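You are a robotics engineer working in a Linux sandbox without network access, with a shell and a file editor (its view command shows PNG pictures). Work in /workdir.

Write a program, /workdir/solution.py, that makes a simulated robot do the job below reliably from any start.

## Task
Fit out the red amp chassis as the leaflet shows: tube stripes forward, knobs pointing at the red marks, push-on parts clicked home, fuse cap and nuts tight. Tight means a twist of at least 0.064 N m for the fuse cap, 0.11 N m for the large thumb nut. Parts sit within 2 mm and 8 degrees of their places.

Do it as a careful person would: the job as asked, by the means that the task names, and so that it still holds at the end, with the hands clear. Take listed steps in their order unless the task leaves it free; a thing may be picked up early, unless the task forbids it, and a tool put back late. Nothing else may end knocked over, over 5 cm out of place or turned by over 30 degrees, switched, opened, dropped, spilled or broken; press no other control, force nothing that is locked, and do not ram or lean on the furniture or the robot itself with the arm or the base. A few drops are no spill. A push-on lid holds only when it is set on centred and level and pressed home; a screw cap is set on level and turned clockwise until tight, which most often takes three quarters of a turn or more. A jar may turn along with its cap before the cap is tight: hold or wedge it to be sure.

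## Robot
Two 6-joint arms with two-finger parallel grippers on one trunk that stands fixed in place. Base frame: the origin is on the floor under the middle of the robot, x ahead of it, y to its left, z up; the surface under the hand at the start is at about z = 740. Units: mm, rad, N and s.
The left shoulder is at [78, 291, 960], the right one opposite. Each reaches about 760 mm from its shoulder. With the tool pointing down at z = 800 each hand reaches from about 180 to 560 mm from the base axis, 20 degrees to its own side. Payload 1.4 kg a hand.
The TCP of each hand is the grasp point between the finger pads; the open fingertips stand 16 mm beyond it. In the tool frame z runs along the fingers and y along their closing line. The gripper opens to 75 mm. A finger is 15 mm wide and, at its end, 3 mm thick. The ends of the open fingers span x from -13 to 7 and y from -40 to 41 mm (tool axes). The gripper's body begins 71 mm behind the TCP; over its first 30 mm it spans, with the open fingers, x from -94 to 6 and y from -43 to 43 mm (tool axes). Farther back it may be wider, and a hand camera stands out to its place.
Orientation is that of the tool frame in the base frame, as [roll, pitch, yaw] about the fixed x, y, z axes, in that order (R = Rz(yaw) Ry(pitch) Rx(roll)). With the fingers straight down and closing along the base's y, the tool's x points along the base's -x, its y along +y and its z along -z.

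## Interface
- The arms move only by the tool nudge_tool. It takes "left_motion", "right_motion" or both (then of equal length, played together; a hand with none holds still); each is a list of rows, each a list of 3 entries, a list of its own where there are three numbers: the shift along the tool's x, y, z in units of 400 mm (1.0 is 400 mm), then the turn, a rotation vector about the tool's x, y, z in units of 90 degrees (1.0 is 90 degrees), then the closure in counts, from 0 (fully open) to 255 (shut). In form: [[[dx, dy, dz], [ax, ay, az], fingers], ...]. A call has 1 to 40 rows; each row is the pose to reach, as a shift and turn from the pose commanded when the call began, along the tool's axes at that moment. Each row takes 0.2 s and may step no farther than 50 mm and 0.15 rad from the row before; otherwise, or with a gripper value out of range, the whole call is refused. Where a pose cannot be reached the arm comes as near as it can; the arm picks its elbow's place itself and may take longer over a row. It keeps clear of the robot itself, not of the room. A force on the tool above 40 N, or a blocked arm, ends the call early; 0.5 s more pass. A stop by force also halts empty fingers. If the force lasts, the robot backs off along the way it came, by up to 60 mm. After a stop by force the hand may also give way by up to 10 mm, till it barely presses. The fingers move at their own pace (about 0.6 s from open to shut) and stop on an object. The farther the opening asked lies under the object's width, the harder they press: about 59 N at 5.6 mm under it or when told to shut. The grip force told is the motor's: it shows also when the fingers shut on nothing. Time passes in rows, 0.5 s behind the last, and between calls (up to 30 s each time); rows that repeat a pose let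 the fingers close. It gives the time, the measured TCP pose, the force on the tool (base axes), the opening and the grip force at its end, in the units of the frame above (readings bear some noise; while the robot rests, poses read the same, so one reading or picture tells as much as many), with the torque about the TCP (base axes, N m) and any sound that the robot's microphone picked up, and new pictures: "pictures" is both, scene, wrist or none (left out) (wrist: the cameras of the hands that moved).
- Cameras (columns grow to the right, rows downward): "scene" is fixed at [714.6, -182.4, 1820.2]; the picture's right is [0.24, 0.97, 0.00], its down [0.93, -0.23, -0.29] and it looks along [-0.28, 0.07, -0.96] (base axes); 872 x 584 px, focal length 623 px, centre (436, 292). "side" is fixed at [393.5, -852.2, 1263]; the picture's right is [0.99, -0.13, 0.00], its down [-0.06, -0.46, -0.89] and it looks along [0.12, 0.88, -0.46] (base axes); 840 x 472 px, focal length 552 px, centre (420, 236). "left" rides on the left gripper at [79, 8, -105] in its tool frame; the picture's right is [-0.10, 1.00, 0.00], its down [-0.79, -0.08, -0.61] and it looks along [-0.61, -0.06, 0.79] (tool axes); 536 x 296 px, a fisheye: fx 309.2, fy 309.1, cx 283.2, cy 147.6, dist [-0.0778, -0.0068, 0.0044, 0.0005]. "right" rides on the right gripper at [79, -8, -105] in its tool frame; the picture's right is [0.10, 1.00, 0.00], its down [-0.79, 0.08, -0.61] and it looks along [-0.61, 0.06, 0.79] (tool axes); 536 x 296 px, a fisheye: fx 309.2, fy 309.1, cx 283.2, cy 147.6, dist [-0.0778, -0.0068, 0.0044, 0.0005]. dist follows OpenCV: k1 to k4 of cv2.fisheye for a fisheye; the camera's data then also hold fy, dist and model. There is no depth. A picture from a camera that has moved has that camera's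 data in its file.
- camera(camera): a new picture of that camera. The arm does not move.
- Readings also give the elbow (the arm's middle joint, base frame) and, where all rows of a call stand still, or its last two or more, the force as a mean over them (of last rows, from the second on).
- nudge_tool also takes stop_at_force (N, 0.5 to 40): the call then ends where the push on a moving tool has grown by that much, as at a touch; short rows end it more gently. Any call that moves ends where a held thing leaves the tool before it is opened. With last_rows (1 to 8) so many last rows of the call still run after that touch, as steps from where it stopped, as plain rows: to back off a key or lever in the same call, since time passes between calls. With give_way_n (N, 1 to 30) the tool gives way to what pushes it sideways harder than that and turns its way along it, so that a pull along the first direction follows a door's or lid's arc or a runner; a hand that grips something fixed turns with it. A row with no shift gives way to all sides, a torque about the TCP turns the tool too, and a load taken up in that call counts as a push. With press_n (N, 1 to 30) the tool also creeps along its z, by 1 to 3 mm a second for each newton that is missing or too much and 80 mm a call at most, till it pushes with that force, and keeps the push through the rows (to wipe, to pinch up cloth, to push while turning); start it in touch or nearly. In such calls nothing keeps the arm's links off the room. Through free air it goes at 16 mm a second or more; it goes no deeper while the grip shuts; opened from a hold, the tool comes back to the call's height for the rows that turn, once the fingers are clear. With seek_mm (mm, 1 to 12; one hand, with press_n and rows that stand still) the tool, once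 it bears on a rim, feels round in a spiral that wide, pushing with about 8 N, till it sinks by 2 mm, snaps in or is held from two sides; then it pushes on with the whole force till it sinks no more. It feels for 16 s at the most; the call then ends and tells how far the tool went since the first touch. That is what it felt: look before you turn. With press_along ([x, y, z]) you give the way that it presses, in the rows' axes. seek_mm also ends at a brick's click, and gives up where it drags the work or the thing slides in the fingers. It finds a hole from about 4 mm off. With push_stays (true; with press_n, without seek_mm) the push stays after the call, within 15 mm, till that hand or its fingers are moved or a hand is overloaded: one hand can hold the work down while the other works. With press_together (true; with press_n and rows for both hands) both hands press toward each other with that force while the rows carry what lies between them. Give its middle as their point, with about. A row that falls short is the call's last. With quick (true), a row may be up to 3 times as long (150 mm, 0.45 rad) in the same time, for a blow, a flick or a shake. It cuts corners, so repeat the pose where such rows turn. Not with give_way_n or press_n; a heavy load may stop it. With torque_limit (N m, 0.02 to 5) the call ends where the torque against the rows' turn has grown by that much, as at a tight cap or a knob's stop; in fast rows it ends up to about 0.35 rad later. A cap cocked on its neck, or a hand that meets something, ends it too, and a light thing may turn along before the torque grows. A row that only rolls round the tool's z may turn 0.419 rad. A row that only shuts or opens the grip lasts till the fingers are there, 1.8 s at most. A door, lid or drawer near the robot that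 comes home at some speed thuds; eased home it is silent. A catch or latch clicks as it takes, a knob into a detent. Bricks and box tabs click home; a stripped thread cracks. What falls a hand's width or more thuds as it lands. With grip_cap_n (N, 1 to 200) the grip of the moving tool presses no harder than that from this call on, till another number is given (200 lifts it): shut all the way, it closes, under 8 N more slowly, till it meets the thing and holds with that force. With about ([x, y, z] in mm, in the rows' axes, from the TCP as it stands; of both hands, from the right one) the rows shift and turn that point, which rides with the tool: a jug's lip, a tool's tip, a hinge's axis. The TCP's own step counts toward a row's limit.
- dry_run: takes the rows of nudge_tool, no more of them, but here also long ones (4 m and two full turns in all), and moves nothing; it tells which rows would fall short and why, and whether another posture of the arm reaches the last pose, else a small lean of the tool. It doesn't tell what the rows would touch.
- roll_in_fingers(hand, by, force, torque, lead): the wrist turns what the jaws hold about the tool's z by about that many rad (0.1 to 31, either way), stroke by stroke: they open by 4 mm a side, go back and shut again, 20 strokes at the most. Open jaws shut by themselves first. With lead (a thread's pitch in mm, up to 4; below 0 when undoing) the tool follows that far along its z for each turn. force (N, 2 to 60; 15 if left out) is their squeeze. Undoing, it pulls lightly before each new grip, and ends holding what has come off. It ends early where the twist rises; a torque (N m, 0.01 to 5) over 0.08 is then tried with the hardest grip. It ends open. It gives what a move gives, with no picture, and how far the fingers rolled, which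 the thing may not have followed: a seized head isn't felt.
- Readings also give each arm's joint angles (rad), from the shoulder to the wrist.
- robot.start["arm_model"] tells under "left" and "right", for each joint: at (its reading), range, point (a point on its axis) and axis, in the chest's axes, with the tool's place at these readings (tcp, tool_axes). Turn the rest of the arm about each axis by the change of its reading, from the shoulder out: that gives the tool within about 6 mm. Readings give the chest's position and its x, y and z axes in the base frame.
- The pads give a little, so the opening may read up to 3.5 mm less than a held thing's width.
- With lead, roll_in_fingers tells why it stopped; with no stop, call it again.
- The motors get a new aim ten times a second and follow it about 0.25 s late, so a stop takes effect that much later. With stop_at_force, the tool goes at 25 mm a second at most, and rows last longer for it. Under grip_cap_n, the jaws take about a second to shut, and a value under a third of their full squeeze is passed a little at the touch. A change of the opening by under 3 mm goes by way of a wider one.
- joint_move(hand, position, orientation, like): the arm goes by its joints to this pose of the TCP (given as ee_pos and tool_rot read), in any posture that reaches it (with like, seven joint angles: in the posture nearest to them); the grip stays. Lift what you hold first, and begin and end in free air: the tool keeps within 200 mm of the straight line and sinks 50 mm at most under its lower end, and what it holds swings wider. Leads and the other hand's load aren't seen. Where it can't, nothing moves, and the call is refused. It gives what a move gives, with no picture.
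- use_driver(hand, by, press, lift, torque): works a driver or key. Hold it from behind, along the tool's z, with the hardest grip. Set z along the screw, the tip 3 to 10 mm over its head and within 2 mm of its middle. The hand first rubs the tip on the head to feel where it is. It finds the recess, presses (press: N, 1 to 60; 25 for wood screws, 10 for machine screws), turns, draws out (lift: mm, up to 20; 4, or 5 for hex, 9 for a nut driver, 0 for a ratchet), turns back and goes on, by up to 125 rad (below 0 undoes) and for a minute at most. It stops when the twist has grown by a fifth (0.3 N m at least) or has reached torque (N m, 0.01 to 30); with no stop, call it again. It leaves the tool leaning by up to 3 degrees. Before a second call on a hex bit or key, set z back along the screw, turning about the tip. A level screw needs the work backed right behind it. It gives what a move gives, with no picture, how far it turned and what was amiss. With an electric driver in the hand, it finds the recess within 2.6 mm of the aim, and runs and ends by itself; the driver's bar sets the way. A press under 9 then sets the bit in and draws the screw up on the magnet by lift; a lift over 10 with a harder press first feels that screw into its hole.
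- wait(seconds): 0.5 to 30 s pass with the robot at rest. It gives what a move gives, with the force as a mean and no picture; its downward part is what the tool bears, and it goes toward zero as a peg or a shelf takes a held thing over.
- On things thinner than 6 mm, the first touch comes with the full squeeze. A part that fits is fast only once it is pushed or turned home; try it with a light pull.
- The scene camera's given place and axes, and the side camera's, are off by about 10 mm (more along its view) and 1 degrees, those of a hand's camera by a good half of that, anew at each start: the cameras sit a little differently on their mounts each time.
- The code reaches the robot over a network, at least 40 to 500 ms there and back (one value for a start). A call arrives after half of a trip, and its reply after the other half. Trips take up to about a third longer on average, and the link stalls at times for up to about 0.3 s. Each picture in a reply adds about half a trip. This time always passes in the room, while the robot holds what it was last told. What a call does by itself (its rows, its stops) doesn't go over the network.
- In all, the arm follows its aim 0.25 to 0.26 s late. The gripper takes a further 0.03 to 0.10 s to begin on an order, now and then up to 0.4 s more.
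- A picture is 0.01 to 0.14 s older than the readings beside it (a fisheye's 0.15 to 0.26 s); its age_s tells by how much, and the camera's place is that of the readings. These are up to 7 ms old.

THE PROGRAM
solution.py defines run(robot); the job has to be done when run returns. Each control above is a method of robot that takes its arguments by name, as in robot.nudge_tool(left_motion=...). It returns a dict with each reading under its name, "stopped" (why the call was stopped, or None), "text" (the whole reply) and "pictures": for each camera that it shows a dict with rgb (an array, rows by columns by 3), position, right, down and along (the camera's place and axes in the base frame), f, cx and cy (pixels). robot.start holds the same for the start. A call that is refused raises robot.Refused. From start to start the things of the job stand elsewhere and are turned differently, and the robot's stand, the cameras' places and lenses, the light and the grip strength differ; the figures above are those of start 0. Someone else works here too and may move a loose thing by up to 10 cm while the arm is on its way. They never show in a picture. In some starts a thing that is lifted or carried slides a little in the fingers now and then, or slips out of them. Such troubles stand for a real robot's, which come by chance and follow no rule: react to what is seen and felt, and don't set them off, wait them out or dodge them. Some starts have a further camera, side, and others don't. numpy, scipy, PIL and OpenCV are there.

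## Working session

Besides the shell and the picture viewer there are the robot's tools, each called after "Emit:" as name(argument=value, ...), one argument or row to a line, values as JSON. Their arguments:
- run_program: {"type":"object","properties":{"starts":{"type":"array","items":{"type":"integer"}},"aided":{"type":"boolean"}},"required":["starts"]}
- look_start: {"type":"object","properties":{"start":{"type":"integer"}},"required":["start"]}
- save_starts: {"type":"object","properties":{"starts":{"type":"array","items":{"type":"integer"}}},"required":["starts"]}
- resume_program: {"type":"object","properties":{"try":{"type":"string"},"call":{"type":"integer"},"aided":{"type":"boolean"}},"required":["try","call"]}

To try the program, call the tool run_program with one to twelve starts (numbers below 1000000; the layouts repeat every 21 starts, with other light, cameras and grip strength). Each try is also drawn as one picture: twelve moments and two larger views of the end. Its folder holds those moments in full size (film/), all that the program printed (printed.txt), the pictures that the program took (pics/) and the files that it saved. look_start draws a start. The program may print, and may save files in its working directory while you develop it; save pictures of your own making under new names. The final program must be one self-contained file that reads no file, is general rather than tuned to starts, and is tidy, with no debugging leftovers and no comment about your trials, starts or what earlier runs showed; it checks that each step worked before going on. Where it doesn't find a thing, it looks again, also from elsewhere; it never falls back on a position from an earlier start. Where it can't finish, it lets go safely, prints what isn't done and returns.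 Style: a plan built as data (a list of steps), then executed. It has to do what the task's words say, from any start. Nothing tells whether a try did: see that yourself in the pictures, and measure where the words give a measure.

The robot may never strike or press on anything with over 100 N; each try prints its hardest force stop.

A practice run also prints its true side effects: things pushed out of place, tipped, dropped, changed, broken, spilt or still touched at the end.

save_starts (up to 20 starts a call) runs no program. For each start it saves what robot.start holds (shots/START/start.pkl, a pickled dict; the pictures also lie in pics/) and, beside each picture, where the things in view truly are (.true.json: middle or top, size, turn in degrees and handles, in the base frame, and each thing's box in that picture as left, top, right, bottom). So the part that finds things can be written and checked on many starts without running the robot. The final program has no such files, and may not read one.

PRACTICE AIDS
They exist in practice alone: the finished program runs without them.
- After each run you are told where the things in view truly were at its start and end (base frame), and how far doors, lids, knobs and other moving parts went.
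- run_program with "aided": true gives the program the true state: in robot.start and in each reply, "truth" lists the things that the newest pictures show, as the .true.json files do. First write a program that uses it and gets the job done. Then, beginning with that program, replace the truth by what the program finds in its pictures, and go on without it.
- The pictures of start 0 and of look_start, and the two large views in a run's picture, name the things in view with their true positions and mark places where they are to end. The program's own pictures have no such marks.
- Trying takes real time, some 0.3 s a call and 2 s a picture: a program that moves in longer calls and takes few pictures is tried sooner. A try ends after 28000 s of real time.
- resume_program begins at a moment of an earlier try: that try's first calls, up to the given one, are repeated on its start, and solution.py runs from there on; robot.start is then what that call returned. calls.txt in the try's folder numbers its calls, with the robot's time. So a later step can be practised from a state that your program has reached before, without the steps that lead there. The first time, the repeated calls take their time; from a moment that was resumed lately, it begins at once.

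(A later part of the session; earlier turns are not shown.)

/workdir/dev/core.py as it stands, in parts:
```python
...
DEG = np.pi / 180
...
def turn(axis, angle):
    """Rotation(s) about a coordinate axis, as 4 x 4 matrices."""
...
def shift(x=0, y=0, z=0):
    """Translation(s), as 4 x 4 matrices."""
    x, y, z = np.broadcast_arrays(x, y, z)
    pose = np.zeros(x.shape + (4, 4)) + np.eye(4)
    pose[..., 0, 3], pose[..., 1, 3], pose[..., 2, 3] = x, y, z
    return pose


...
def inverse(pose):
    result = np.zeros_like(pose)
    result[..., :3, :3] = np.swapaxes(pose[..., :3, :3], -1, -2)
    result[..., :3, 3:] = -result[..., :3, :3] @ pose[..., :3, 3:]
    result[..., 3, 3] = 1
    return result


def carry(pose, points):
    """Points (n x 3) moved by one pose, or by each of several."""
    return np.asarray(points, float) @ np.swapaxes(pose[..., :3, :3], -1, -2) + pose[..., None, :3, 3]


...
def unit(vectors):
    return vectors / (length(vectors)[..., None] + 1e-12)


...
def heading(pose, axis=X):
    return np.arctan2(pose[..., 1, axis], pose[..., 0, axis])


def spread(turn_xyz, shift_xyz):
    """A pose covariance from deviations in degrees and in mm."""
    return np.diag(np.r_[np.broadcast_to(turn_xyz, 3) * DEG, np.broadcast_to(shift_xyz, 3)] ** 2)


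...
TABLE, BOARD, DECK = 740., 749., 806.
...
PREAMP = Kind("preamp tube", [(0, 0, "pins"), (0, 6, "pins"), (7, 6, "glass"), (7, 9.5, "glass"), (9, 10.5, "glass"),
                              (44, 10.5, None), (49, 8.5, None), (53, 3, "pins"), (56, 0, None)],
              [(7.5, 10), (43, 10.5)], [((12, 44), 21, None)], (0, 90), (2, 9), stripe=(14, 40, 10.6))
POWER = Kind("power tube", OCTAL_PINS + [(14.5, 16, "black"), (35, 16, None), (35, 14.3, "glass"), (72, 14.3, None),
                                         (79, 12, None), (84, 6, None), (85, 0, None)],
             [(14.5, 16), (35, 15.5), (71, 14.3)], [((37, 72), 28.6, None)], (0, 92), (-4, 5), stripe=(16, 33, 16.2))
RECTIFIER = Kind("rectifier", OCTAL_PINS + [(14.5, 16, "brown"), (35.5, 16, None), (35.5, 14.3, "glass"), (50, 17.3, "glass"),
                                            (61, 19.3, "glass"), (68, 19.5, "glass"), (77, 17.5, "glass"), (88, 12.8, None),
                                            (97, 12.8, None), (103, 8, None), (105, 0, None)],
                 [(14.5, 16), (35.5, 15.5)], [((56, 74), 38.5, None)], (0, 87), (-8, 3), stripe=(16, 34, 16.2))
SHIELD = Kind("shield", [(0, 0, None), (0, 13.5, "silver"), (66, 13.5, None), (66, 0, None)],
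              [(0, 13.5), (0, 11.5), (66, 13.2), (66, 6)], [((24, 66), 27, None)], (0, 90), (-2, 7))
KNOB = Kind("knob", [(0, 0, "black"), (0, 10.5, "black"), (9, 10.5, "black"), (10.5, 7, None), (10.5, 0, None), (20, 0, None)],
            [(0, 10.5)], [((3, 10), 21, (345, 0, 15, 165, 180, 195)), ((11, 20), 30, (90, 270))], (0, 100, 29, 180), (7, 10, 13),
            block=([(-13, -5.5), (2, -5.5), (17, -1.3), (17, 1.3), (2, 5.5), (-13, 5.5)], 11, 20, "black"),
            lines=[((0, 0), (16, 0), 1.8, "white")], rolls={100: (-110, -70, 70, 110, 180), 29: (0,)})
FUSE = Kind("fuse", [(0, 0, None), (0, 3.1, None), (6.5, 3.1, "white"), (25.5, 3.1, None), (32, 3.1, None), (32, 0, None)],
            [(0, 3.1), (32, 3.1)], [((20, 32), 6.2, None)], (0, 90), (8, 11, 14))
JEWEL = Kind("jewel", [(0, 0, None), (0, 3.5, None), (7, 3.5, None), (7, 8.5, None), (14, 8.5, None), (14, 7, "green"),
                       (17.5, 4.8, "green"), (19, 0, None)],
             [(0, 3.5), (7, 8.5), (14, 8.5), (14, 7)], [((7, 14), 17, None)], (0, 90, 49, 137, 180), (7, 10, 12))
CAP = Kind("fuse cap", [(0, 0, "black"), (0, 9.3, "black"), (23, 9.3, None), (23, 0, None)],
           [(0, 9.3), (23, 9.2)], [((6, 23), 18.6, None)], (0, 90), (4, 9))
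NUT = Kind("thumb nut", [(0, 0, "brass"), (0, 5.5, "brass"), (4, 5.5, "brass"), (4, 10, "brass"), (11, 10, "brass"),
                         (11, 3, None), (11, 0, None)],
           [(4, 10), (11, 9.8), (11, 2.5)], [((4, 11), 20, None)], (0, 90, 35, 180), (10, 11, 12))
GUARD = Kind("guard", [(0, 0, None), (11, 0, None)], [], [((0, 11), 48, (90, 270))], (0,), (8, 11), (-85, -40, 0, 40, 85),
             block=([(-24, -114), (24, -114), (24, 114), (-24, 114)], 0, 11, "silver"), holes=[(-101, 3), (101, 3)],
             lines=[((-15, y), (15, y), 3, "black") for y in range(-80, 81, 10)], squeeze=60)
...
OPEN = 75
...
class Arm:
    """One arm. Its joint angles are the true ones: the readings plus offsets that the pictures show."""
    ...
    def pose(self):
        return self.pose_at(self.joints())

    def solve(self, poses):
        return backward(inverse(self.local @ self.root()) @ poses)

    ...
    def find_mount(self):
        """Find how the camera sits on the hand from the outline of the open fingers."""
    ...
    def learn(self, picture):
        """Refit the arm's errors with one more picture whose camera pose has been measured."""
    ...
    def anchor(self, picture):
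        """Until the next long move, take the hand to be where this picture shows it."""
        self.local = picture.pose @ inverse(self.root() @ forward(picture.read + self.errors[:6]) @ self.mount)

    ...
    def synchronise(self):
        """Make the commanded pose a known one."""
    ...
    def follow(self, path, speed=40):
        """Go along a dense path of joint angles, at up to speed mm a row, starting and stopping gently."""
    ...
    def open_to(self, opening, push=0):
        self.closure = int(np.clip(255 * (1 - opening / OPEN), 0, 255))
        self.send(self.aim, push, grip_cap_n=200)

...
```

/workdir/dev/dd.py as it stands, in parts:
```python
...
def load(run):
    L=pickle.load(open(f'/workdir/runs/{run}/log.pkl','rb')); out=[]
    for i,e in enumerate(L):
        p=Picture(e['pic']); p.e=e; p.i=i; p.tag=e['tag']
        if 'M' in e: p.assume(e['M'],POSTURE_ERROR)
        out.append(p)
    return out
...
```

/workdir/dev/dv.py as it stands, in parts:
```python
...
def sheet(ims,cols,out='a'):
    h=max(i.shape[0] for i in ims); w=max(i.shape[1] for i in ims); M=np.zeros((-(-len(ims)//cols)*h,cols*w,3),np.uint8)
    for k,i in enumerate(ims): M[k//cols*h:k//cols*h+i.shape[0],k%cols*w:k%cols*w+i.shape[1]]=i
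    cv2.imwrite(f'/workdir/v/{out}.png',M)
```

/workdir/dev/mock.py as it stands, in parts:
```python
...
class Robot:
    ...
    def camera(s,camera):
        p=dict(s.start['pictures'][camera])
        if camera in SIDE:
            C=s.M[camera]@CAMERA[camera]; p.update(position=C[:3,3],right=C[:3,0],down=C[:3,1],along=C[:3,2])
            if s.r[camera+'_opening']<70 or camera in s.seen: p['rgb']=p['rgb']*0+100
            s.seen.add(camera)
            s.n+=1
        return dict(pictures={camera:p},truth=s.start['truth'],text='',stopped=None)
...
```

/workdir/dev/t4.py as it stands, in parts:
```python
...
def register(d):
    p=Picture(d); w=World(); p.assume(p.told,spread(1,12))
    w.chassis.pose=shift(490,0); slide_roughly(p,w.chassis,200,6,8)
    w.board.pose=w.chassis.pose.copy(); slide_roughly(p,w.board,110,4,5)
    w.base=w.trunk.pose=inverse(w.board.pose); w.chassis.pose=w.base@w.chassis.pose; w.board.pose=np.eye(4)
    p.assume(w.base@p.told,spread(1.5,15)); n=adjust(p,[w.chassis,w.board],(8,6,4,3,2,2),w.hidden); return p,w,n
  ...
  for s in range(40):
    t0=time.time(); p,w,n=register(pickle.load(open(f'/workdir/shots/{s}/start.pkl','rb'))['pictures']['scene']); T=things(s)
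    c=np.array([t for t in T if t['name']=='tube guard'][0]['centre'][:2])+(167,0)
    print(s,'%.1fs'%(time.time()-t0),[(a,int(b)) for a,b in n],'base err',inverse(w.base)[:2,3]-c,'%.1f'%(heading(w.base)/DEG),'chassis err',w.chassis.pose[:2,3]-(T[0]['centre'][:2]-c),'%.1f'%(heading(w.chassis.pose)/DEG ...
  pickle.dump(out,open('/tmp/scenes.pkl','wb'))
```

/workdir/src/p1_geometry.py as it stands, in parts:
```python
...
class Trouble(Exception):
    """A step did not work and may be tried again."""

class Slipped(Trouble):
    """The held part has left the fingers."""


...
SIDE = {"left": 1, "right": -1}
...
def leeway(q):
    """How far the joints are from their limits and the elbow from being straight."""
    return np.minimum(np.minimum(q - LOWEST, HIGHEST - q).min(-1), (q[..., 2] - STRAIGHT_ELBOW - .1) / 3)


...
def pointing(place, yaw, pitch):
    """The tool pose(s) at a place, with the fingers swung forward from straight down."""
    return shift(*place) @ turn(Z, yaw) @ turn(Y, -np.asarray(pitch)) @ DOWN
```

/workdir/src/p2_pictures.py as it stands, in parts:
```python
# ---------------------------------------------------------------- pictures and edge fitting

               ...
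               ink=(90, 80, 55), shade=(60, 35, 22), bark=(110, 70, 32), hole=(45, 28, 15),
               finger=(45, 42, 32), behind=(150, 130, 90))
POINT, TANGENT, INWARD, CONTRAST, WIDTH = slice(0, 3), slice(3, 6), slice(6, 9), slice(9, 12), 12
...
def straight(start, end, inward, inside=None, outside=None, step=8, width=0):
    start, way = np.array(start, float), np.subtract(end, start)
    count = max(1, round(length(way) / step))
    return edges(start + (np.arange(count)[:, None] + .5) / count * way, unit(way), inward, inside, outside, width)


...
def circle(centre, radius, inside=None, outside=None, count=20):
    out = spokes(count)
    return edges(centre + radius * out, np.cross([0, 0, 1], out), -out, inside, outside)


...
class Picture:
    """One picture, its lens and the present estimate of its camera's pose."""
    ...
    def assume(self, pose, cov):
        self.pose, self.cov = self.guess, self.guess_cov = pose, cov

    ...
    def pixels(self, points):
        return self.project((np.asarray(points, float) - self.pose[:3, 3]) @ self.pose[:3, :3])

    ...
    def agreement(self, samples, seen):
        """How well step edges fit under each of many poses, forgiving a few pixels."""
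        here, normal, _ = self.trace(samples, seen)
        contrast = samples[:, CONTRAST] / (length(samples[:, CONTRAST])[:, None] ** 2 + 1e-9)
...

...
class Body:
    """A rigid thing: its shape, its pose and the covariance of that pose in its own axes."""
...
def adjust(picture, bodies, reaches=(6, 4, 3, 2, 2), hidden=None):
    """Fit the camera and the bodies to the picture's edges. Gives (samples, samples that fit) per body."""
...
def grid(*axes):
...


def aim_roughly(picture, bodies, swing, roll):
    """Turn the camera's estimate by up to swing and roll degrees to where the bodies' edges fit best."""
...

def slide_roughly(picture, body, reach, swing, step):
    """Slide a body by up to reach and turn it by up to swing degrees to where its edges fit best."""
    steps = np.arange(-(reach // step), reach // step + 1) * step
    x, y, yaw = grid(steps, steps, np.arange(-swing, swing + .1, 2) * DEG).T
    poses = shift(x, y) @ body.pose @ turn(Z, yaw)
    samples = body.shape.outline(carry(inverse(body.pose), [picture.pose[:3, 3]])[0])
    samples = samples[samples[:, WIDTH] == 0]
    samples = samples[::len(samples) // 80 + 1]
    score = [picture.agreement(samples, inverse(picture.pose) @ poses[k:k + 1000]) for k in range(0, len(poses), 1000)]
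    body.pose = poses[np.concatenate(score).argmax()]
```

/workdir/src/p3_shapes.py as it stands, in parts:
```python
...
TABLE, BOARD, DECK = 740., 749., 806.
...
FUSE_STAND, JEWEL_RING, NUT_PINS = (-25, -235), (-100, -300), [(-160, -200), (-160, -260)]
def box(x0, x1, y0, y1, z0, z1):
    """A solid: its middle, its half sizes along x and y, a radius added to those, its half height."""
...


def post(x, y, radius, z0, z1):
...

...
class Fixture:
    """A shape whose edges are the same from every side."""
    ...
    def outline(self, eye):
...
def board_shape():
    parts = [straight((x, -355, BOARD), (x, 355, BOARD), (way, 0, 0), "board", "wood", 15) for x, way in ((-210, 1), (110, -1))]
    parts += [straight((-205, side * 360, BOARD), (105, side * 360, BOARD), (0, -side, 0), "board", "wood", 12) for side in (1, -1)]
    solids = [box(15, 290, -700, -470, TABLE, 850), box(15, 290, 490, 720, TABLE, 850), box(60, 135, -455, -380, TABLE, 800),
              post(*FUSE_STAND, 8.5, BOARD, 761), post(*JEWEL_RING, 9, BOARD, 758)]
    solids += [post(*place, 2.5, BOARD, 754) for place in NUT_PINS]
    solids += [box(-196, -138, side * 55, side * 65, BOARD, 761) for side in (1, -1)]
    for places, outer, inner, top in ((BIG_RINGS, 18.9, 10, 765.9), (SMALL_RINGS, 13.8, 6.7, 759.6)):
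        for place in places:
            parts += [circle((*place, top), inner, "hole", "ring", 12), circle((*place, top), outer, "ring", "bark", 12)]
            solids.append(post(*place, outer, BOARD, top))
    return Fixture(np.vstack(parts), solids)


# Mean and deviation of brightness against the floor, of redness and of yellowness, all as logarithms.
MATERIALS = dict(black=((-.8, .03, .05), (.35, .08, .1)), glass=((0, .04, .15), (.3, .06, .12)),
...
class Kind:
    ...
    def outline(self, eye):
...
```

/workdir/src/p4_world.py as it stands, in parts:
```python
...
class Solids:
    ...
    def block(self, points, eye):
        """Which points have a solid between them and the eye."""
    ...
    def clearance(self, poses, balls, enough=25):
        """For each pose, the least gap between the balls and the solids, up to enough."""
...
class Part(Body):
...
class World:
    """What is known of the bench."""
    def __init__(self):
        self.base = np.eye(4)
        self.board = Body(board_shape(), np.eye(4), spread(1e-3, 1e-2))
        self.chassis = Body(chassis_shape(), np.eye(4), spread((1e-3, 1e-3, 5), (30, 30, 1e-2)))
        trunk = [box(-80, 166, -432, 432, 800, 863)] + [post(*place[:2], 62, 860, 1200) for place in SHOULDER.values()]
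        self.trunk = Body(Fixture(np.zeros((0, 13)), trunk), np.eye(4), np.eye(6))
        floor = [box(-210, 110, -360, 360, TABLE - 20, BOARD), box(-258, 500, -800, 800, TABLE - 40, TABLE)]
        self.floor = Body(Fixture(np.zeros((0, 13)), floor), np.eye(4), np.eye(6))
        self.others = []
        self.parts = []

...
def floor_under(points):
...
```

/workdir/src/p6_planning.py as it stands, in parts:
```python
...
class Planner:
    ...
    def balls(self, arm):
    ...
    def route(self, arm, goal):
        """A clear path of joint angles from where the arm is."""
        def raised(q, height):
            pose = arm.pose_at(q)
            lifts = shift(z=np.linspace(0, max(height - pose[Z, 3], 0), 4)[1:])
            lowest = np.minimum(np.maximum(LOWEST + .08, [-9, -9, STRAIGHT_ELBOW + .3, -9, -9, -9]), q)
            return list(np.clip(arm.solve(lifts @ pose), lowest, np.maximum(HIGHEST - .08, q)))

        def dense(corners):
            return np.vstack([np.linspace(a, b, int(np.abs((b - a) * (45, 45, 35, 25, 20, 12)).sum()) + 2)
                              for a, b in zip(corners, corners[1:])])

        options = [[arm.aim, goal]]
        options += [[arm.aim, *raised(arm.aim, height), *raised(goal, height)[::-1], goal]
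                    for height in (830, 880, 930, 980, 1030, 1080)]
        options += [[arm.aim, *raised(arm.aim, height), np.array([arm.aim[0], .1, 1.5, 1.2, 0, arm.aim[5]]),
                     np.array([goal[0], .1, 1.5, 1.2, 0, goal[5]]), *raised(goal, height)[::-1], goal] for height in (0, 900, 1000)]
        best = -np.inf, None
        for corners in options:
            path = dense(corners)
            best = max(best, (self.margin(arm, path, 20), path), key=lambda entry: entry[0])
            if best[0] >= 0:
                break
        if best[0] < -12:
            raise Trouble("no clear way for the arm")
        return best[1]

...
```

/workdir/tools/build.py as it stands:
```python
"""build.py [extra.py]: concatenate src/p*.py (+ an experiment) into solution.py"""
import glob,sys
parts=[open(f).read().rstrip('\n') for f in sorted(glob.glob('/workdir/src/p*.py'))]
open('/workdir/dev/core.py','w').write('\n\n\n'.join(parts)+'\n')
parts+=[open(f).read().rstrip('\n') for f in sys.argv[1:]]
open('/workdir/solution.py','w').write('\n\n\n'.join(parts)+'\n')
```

```bash
cd /workdir; python3 - <<'E'
s=open('src/p2_pictures.py').read()
i=s.index('def slide_roughly')
s=s[:i]+'''def slide_roughly(pictures, body, reach, swing, step):
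    """Slide a body by up to reach and turn it by up to swing degrees to where its edges fit best."""
    steps = np.arange(-(reach // step), reach // step + 1) * step
    x, y, yaw = grid(steps, steps, np.arange(-swing, swing + .1, 2) * DEG).T
    poses = shift(x, y) @ body.pose @ turn(Z, yaw)
    score = np.zeros(len(poses))
    for picture in pictures:
        samples = body.shape.outline(carry(inverse(body.pose), [picture.pose[:3, 3]])[0])
        samples = samples[samples[:, WIDTH] == 0]
        samples = samples[::len(samples) // 80 + 1]
        for first in range(0, len(poses), 1000):
            score[first:first + 1000] += picture.agreement(samples, inverse(picture.pose) @ poses[first:first + 1000])
    body.pose = poses[score.argmax()]
'''
open('src/p2_pictures.py','w').write(s)
s=open('src/p3_shapes.py').read()
s=s.replace('''    solids = [box(15, 290, -700, -470, TABLE, 850), box(15, 290, 490, 720, TABLE, 850), box(60, 135, -455, -380, TABLE, 800),
              post(*FUSE_STAND''','''    solids = [box(15, 290, -700, -470, TABLE, 850), box(15, 290, 490, 720, TABLE, 850),
              post(*FUSE_STAND''')
s=s.replace('''# Mean and deviation of brightness''','''def easel_shape():
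    """The leaflet on its stand, with the origin under the middle of its lower edge."""
    lean = shift(z=TABLE + 2) @ turn(Y, 29.5 * DEG)
    parts = []
    for corners, inside, outside, step in (([(208, 298), (208, 0), (-208, 0), (-208, 298)], "paper", "wood", 30),
                                           ([(-184, 36), (-184, 83), (-62, 83), (-62, 36)], "red", "paper", 12),
                                           ([(62, 70), (88, 38), (-22, 17), (-42, 58)], "red", "paper", 12),
                                           ([(184, 236), (192, 218), (112, 197), (102, 222)], "red", "paper", 12)):
        corners = carry(lean, [(0, y, up) for y, up in corners])
        parts += [straight(start, end, np.cross(unit(end - start), lean[:3, X]), inside, outside, step)
                  for start, end in zip(corners, corners[1:])]
    solids = [box(up * np.tan(29.5 * DEG) - 4, 190, -214, 214, TABLE + up, TABLE + up + 22) for up in range(0, 260, 22)]
    return Fixture(np.vstack(parts), solids)


# Mean and deviation of brightness''')
open('src/p3_shapes.py','w').write(s)
s=open('src/p2_pictures.py').read()
s=s.replace("finger=(45, 42, 32), behind=(150, 130, 90))","finger=(45, 42, 32), behind=(150, 130, 90), paper=(205, 185, 145))")
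open('src/p2_pictures.py','w').write(s)
E
python3 tools/build.py; cd dev; sed -i 's/slide_roughly(p,/slide_roughly([p],/g' t4.py; cat > o8.py <<'E'
from t4 import *
S=pickle.load(open('/tmp/scenes.pkl','rb')); ims=[]
for s in range(20):
    p=Picture(pickle.load(open(f'/workdir/shots/{s}/start.pkl','rb'))['pictures']['scene']); p.assume(S[s][0],S[s][1])
    e=Body(easel_shape(),shift(230,0),spread((.01,.01,2),(8,8,.1))); t0=time.time(); slide_roughly([p],e,170,24,7); n=adjust(p,[e]); print(s,e.pose[:2,3],'%.0f'%(heading(e.pose)/DEG),[(a,int(b)) for a,b in n],'%.1f'%(time.time()-t0))
    im=cv2.resize(p.rgb[:,:,::-1],(436,292),interpolation=cv2.INTER_AREA); cv2.putText(im,str(s),(3,14),0,.5,(0,255,255),1)
    for u in p.pixels(carry(e.pose,e.shape.samples[:,:3]))/2: cv2.circle(im,(int(u[0]),int(u[1])),1,(255,0,0),-1)
    ims.append(im)
sheet(ims,5,'a')
E
rm -f ../v/a.png; python3 o8.py
```

```text
0 [224.43 -68.63] 16 [(72, 45)] 1.7
1 [ 209.11 -121.41] 1 [(79, 48)] 1.7
2 [ 252.06 -100.49] -14 [(60, 43)] 1.6
3 [254.66 116.21] -8 [(79, 48)] 1.6
4 [181.66   2.03] -10 [(75, 48)] 1.7
5 [ 259.99 -106.27] 17 [(75, 40)] 1.8
6 [196.36  76.92] -16 [(60, 42)] 1.7
7 [182.8  -33.32] -9 [(77, 49)] 1.7
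8 [ 177.44 -105.78] -1 [(79, 47)] 1.8
9 [235.75  37.28] -5 [(79, 54)] 1.6
10 [146.67  58.86] -5 [(72, 43)] 1.7
11 [256.09  61.3 ] -16 [(78, 47)] 1.7
12 [248.82 118.95] -13 [(78, 52)] 1.6
13 [256.72 -94.83] -4 [(76, 40)] 1.7
14 [235.98  -6.72] 10 [(60, 35)] 1.7
15 [210.48 -19.73] 1 [(76, 38)] 1.7
16 [265.  35.] -20 [(0, 0)] 1.6
17 [220.57 -65.52] 10 [(77, 40)] 1.8
18 [230.15 -66.53] -17 [(58, 33)] 1.7
19 [241.33 -43.93] 1 [(79, 52)] 1.7
```

```bash
cd /workdir
cat > src/p8_looking.py <<'E'
# ---------------------------------------------------------------- looking

# Views for the left arm, mirrored for the right: the place looked at, its distance, the hand's yaw and pitch.
CHASSIS_VIEWS = [((-50, 90, DECK), 320, 0, 10), ((-50, 60, DECK), 290, -70, 15), ((-50, 60, DECK), 270, -30, 30),
                 ((-40, 200, DECK), 300, 40, 10)]
BENCH_VIEWS = [((-130, 200, 760), 260, 0, -10), ((-130, 350, 760), 260, 30, -10), ((40, 390, 760), 260, 10, 18),
               ((70, 230, 760), 260, -30, 10)]
FURTHER_VIEWS = [((150, 100, 750), 280, -80, 0), ((-170, 60, 760), 260, -70, -10), ((-20, 280, 760), 240, 70, 0),
                 ((150, 330, 750), 260, 0, 20), ((-60, 420, 750), 250, -50, -10), ((-100, 250, 760), 240, -80, -10)]
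VIEWS = grid((140, 170, 205, 245, 285, 330), np.arange(-150, 151, 15), np.arange(-30, 51, 10), (.12, .28))
PARK = np.array([1.3, -.1, 1.8, 1.3, 0, 0])
DRIFT = spread((0, 0, .02), (.06, .06, 0))


class Lookout:
    """Moves the cameras and keeps the world up to date."""

    def __init__(self, robot):
        self.robot, self.world = robot, World()
        self.planner = Planner(self.world)
        self.arms = [Arm(robot, hand, self.world) for hand in SIDE]
        self.busy = None

    def go(self, arm, target):
        """Take an arm to a pose or to joint angles by a clear way, after parking the other one."""
        if self.busy not in (None, arm):
            self.park()
        self.busy = arm
        q = arm.solve(target) if target.ndim == 2 else target
        if arm.leeway(q) < 0:
            raise Trouble("out of reach")
        path = self.planner.route(arm, q)
        arm.bias = np.zeros(6)
        arm.follow(path)

    def park(self):
        if self.busy:
            self.go(self.busy, PARK * (self.busy.side, 1, 1, 1, 1, 1))
            self.busy = None

    def overview(self, first=False):
        """A picture of the scene camera, fitted to the board and the chassis."""
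        world, picture = self.world, Picture(self.robot.camera(camera="scene")["pictures"]["scene"])
        if first:
            world.chassis.pose = shift(490)
            slide_roughly([picture], world.chassis, 220, 8, 8)
            board = Body(world.board.shape, world.chassis.pose, None)
            slide_roughly([picture], board, 120, 6, 5)
            self.scene_pose = inverse(board.pose) @ picture.told
            world.chassis.pose = inverse(board.pose) @ world.chassis.pose
        picture.assume(self.scene_pose, spread(1.5, 15))
        counts = adjust(picture, [world.chassis, world.board], (8, 6, 4, 3, 2, 2), world.hidden)
        if first and any(good < .3 * count for count, good in counts):
            raise Trouble("the chassis and its board are not clear in the picture")
        self.scene_pose = picture.pose
        return picture

    def begin(self):
        """Park both arms, find the bench and the easel, and learn each arm's errors."""
        world = self.world
        for arm in self.arms:
            arm.synchronise()
            arm.follow(np.linspace(arm.aim, PARK * (arm.side, 1, 1, 1, 1, 1), 30))
        pictures = [self.overview(first=True)]
        yaw = turn(Z, heading(pictures[0].pose @ inverse(pictures[0].told)))
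        world.base = world.trunk.pose = shift(*(pictures[0].pose - yaw @ pictures[0].told)[:2, 3]) @ yaw
        for arm in self.arms:
            pictures += self.tour(arm, CHASSIS_VIEWS)
            if len(arm.sightings) < 3:
                raise Trouble(f"the {arm.hand} camera does not make out the chassis")
            if arm is self.arms[0]:
                world.easel.pose = shift(230)
                slide_roughly([pictures[0], pictures[1], pictures[-1]], world.easel, 170, 26, 7)
                world.others = [world.easel]
            pictures += self.tour(arm, BENCH_VIEWS)
        return pictures

    def tour(self, arm, views):
        """Pictures from as near to the given views as the arm gets."""
        pictures = []
        for place, distance, yaw, pitch in views:
            poses = self.viewpoints(arm, np.multiply(place, (1, arm.side, 1)))
            misfit = np.abs((VIEWS - (distance, yaw * arm.side, pitch, .12)) / (40, 25, 15, .1)).sum(1)
            self.go_to_best(arm, poses, -misfit, 25 if len(arm.sightings) > 2 else 60)
            if not arm.sightings:
                arm.find_mount()
            pictures.append(self.look(arm))
        return pictures

    def viewpoints(self, arm, place):
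        """For each of VIEWS, the tool pose from which the camera sees a place, just clear of the fingers."""
        distance, yaw, pitch, lower = VIEWS.T
        spots = carry(arm.mount, distance[:, None] * unit(np.c_[0 * lower, -lower, 1 + 0 * lower]))
        return pointing(place, yaw * DEG, pitch * DEG) @ shift(*-spots.T)

    def go_to_best(self, arm, poses, merit, room=18, penalty=None):
        """Go to the best of some poses that is within reach and has room."""
        if arm.opening < OPEN - 3 and not arm.part:
            arm.open_to(OPEN)
        arm.local = np.eye(4)
        q = arm.solve(poses)
        usable = np.flatnonzero(arm.leeway(q) > .04)
        usable = usable[self.world.solids([arm.part]).clearance(poses[usable], self.planner.balls(arm), room + 1) > room]
        merit = merit - np.abs(q - arm.aim).max(1) / 4
        usable = usable[np.argsort(-merit[usable])][:150]
        if penalty:
            usable = usable[np.argsort([penalty(poses[k]) - merit[k] for k in usable])]
        for k in usable[:6]:
            try:
                return self.go(arm, q[k])
            except Blocked:
                continue
        raise Trouble("no place to look from")

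    def look(self, arm):
        """A picture from the hand's camera, whose pose is fitted to the board and the chassis."""
        world, picture = self.world, arm.picture()
        bodies, reaches = [world.chassis, world.board], (6, 4, 3, 2, 2)
        if arm.part:
            arm.part.pose = picture.pose @ inverse(arm.mount) @ arm.held
        if len(arm.sightings) < 3:
            picture.assume(picture.pose, spread(3.5, 15))
            aim_roughly(picture, bodies, 9, 6)
            reaches = (8, *reaches)
        world.chassis.cov = world.chassis.cov + DRIFT
        before = world.chassis.pose, world.chassis.cov
        (count, good), (_, more) = adjust(picture, bodies, reaches, world.hidden)
        if count > 80 and good < .35 * count and len(arm.sightings) > 2:
            picture.assume(picture.guess, picture.guess_cov)
            world.chassis.cov = spread((1e-3, 1e-3, 2), (5, 5, 1e-2))
            slide_roughly([picture], world.chassis, 110, 20, 3)
            (count, good), (_, more) = adjust(picture, bodies, (8, *reaches), world.hidden)
        if good < .35 * count:
            world.chassis.pose, world.chassis.cov = before
        if good + more > (40 if len(arm.sightings) > 2 else 100) and (good >= .35 * count or count < 30):
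            arm.learn(picture)
        else:
            picture.assume(picture.guess, picture.guess_cov)
        arm.anchor(picture)
        return picture

    def look_closely(self, arm, part, earlier, worth=None):
        """A near picture of a part, from another side than the earlier ones."""
        middle = carry(part.pose, [part.shape.middle])[0]
        poses = self.viewpoints(arm, middle)
        eyes = (poses @ arm.mount)[:, :3, 3]
        merit = -VIEWS[:, 0] / 70 - np.maximum(part.shape.height / 2 / VIEWS[:, 0] + VIEWS[:, 3] - .44, 0) * 15
        if earlier:
            cosines = unit(eyes - middle) @ unit(np.array([picture.pose[:3, 3] for picture in earlier]) - middle).T
            merit += 3 * np.minimum(np.arccos(np.minimum(cosines.max(1), 1)), 1.1)
        if worth:
            merit += worth(eyes)
        solids, hull = self.world.solids([part]), carry(part.pose, part.shape.hull[::7])
        hull[:, Z] = np.maximum(hull[:, Z], floor_under(hull) + 2)
        self.go_to_best(arm, poses, merit, penalty=lambda pose: 6 * solids.block(hull, (pose @ arm.mount)[:3, 3]).mean())
        return self.look(arm)
E
python3 - <<'E'
s=open('src/p1_geometry.py').read()
s=s.replace('''class Slipped(Trouble):''','''class Blocked(Trouble):
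    """There is no clear way for the arm."""


class Slipped(Trouble):''')
open('src/p1_geometry.py','w').write(s)
s=open('src/p6_planning.py').read()
s=s.replace('raise Trouble("no clear way for the arm")','raise Blocked("no clear way for the arm")')
open('src/p6_planning.py','w').write(s)
s=open('src/p4_world.py').read()
s=s.replace('''        self.others = []
''','''        self.easel = Body(easel_shape(), shift(150), spread((1e-3, 1e-3, 2), (8, 8, 1e-2)))
        self.others = [Body(self.easel.shape, shift(150, y), None) for y in (-130, 130)]
''')
open('src/p4_world.py','w').write(s)
E
cat dev/mock.py; cat > dev/xb.py <<'E'
# ---- aided experiment helpers
import os, pickle, time
np.set_printoptions(suppress=True, precision=1, linewidth=200)
NAMES={'small pre':PREAMP,'black power':POWER,'brown rect':RECTIFIER,'tube shield':SHIELD,'pointer':KNOB,'ceramic':FUSE,'green pilot':JEWEL,'fuse cap':CAP,'large thumb':NUT,'tube guard':GUARD}
def kind_of(name): return next((v for k,v in NAMES.items() if name.startswith(k)),None)
def startno(): return int(re.search(r'start(\d+)',os.getcwd()).group(1))
class Logged:
    """robot wrapper that keeps every picture with the readings and the truth"""
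    def __init__(s,robot):
        s.r=robot; s.start=robot.start; s.Refused=robot.Refused; s.log=[]; s.last=robot.start; s.tag=''; s.truth=robot.start.get('truth'); s.n=0
        s.c=np.r_[[t for t in s.truth if t['name']=='tube guard'][0]['centre'][:2],0]+(167,0,0) if s.truth and any(t['name']=='tube guard' for t in s.truth) else np.zeros(3)
    def __getattr__(s,name):
        def call(**k):
            r=getattr(s.r,name)(**k); s.n+=1
            if name=='camera':
                pic=dict(r['pictures'][k['camera']]); s.truth=r.get('truth'); s.log.append(dict(cam=k['camera'],tag=s.tag,pic=pic,n=s.n,c=s.c,read={a:b for a,b in s.last.items() if a not in('pictures','text','truth','arm_model')},truth=s.truth))
            elif name!='dry_run': s.last=r
            return r
        return call
    def save(s): pickle.dump(s.log,open('log.pkl','wb'))
_look,_overview,_mount=Lookout.look,Lookout.overview,Arm.find_mount
def look(s,arm,*a,**k):
    p=_look(s,arm,*a,**k); p.i=len(s.robot.log)-1
    s.robot.log[-1].update(M=p.pose,cov=p.cov,mount=arm.mount,held=arm.held,kind=arm.part and arm.part.shape.name,chassis=s.world.chassis.pose,easel=s.world.easel.pose,base=s.world.base,errors=arm.errors,
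        parts=[(b.shape.name,b.pose,b.fitted) for b in s.world.parts]); return p
def overview(s,*a,**k):
    p=_overview(s,*a,**k); p.i=len(s.robot.log)-1; s.robot.log[-1].update(M=p.pose,cov=p.cov,chassis=s.world.chassis.pose); return p
Lookout.look,Lookout.overview=look,overview
def tpose(t,c):
    k=kind_of(t['name']); return shift(*(np.array(t['centre'])-c))@turn(Z,(t['yaw']+90)*DEG)@turn(Y,t['tilt']*DEG*(t['tilt']>4))@shift(z=-k.height/2)
E
cat > dev/x11.py <<'E'
def run(robot):
    R=Logged(robot); L=Lookout(R); w=L.world; t0=time.process_time()
    try:
        R.tag='survey'; L.begin(); T={}
        for e in R.log:
            for t in e['truth']:
                if kind_of(t['name']): T[t['name'],tuple(t['centre'])]=t
        w.parts=[Part(kind_of(t['name']),tpose(t,R.c),spread(1,1)) for t in T.values()]
        for arm in L.arms[::-1]:
            for part in w.parts:
                if part.pose[1,3]*arm.side>0 or (part.shape is GUARD and arm.side<0):
                    R.tag='close '+part.shape.name; P=[]
                    for _ in range(3 if part.shape.stripe else 2):
                        try: P.append(L.look_closely(arm,part,P)); R.log[-1].update(target=carry(part.pose,[part.shape.middle])[0])
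                        except Trouble as e: print('T',part.shape.name,e)
            R.tag='further'; L.tour(arm,FURTHER_VIEWS)
    except Trouble as e: print('TROUBLE',e)
    finally: R.save(); print('cpu %.0f'%(time.process_time()-t0),[len(a.sightings) for a in L.arms],w.easel.pose[:2,3])
E
python3 tools/build.py dev/xb.py dev/x11.py
```

```text
"""kinematics-only stand-in, to catch Python errors: python3 mock.py START"""
import sys,os,pickle,runpy,copy; sys.path.insert(0,'/workdir/dev'); sys.path.insert(0,'/workdir/tools')
from core import *
from truth import things
class Robot:
    class Refused(Exception): pass
    def __init__(s,n):
        s.start=pickle.load(open(f'/workdir/shots/{n%21}/start.pkl','rb')); s.start['truth']=things(n%21); s.r={k:v for k,v in s.start.items() if k!='pictures'}; s.r['stopped']=None
        s.M={h:framed(Rotation.from_euler('xyz',s.r[h+'_tool_rot']).as_matrix(),s.r[h+'_ee_pos']) for h in SIDE}; s.n=0; s.seen=set()
    def nudge_tool(s,**k):
        for h in SIDE:
            rows=k.get(h+'_motion')
            if not rows: continue
            assert 1<=len(rows)<=40; P=np.eye(4)
            for d,a,g in rows:
                E=twist(np.r_[np.array(a)*np.pi/2,np.array(d)*400]); F=untwist(inverse(P)@E); P=E
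                assert length(F[3:])<=50 and length(F[:3])<=.15 and 0<=g<=255,'row'
            s.M[h]=s.M[h]@E; s.r[h+'_ee_pos']=s.M[h][:3,3].tolist(); s.r[h+'_tool_rot']=Rotation.from_matrix(s.M[h][:3,:3]).as_euler('xyz').tolist(); s.r[h+'_opening']=75*(1-g/255); s.r['time_s']+=.7+.2*len(rows)
            if leeway(backward(shift(*-SHOULDER[h])@s.M[h]))<-.02: print('MOCK unreachable',h,s.M[h][:3,3].round())
        return dict(s.r)
    def wait(s,**k): return dict(s.r)
    joint_move=roll_in_fingers=wait
    def camera(s,camera):
        p=dict(s.start['pictures'][camera])
        if camera in SIDE:
            C=s.M[camera]@CAMERA[camera]; p.update(position=C[:3,3],right=C[:3,0],down=C[:3,1],along=C[:3,2])
            if s.r[camera+'_opening']<70 or camera in s.seen: p['rgb']=p['rgb']*0+100
            s.seen.add(camera)
            s.n+=1
        return dict(pictures={camera:p},truth=s.start['truth'],text='',stopped=None)
n=int(sys.argv[1]); os.makedirs(f'/tmp/m_start{n}',exist_ok=True); os.chdir(f'/tmp/m_start{n}')
runpy.run_path('/workdir/solution.py')['run'](Robot(n))
```

Emit:
run_program(
  starts=[16],
  aided=true,
)

```text
start 16: the program ran to its end; ended at 365 s after 135 calls; force stops 0; side effects: none; picture: runs/011_start16/film.png
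truly, at the start (base frame, mm): amp chassis middle [510.0, 45.0, 841.0], turned -90.0 degrees; ceramic fuse middle [485.0, -190.0, 765.0], turned -90.0 degrees; tube guard middle [343.0, 45.0, 766.0], turned -90.0 degrees; small preamp tube middle [525.0, 383.0, 777.0], turned 29.0 degrees; tube shield middle [465.0, 389.0, 782.0], turned 159.0 degrees; small preamp tube middle [568.0, 431.0, 768.0], turned 176.0 degrees; tube shield middle [658.0, 349.0, 754.0], turned -82.0 degrees; black power tube middle [652.0, -151.0, 783.0], turned -59.0 degrees; black power tube middle [653.0, -242.0, 783.0], turned -114.0 degrees; brown rectifier tube middle [519.0, -333.0, 761.0], turned 20.0 degrees; pointer knob middle [316.0, 252.0, 759.0], turned 133.0 degrees; pointer knob middle [324.0, 348.0, 759.0], turned 134.0 degrees; pointer knob middle [285.0, 409.0, 750.0], turned 22.0 degrees; green pilot jewel middle [303.0, -273.0, 758.0], turned 133.0 degrees; fuse cap middle [453.0, -153.0, 760.0], turned 172.0 degrees; large thumb nut middle [366.0, -142.0, 754.0], turned 72.0 degrees
truly, at the end (base frame, mm): amp chassis middle [510.0, 45.0, 841.0], turned -90.0 degrees; ceramic fuse middle [485.0, -190.0, 765.0], turned -90.0 degrees; tube guard middle [343.0, 45.0, 766.0], turned -90.0 degrees; small preamp tube middle [525.0, 383.0, 777.0], turned 29.0 degrees; tube shield middle [465.0, 389.0, 782.0], turned 159.0 degrees; small preamp tube middle [568.0, 431.0, 768.0], turned 176.0 degrees; tube shield middle [658.0, 349.0, 754.0], turned -82.0 degrees; black power tube middle [652.0, -151.0, 783.0], turned -59.0 degrees; black power tube middle [653.0, -242.0, 783.0], turned -114.0 degrees; brown rectifier tube middle [519.0, -333.0, 761.0], turned 20.0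 degrees; pointer knob middle [316.0, 252.0, 759.0], turned 133.0 degrees; pointer knob middle [324.0, 348.0, 759.0], turned 134.0 degrees; pointer knob middle [285.0, 409.0, 750.0], turned 22.0 degrees; green pilot jewel middle [303.0, -273.0, 758.0], turned 133.0 degrees; fuse cap middle [453.0, -153.0, 760.0], turned 172.0 degrees; large thumb nut middle [366.0, -142.0, 754.0], turned 72.0 degrees
cpu 76 [22, 23] [258.  63.]
```

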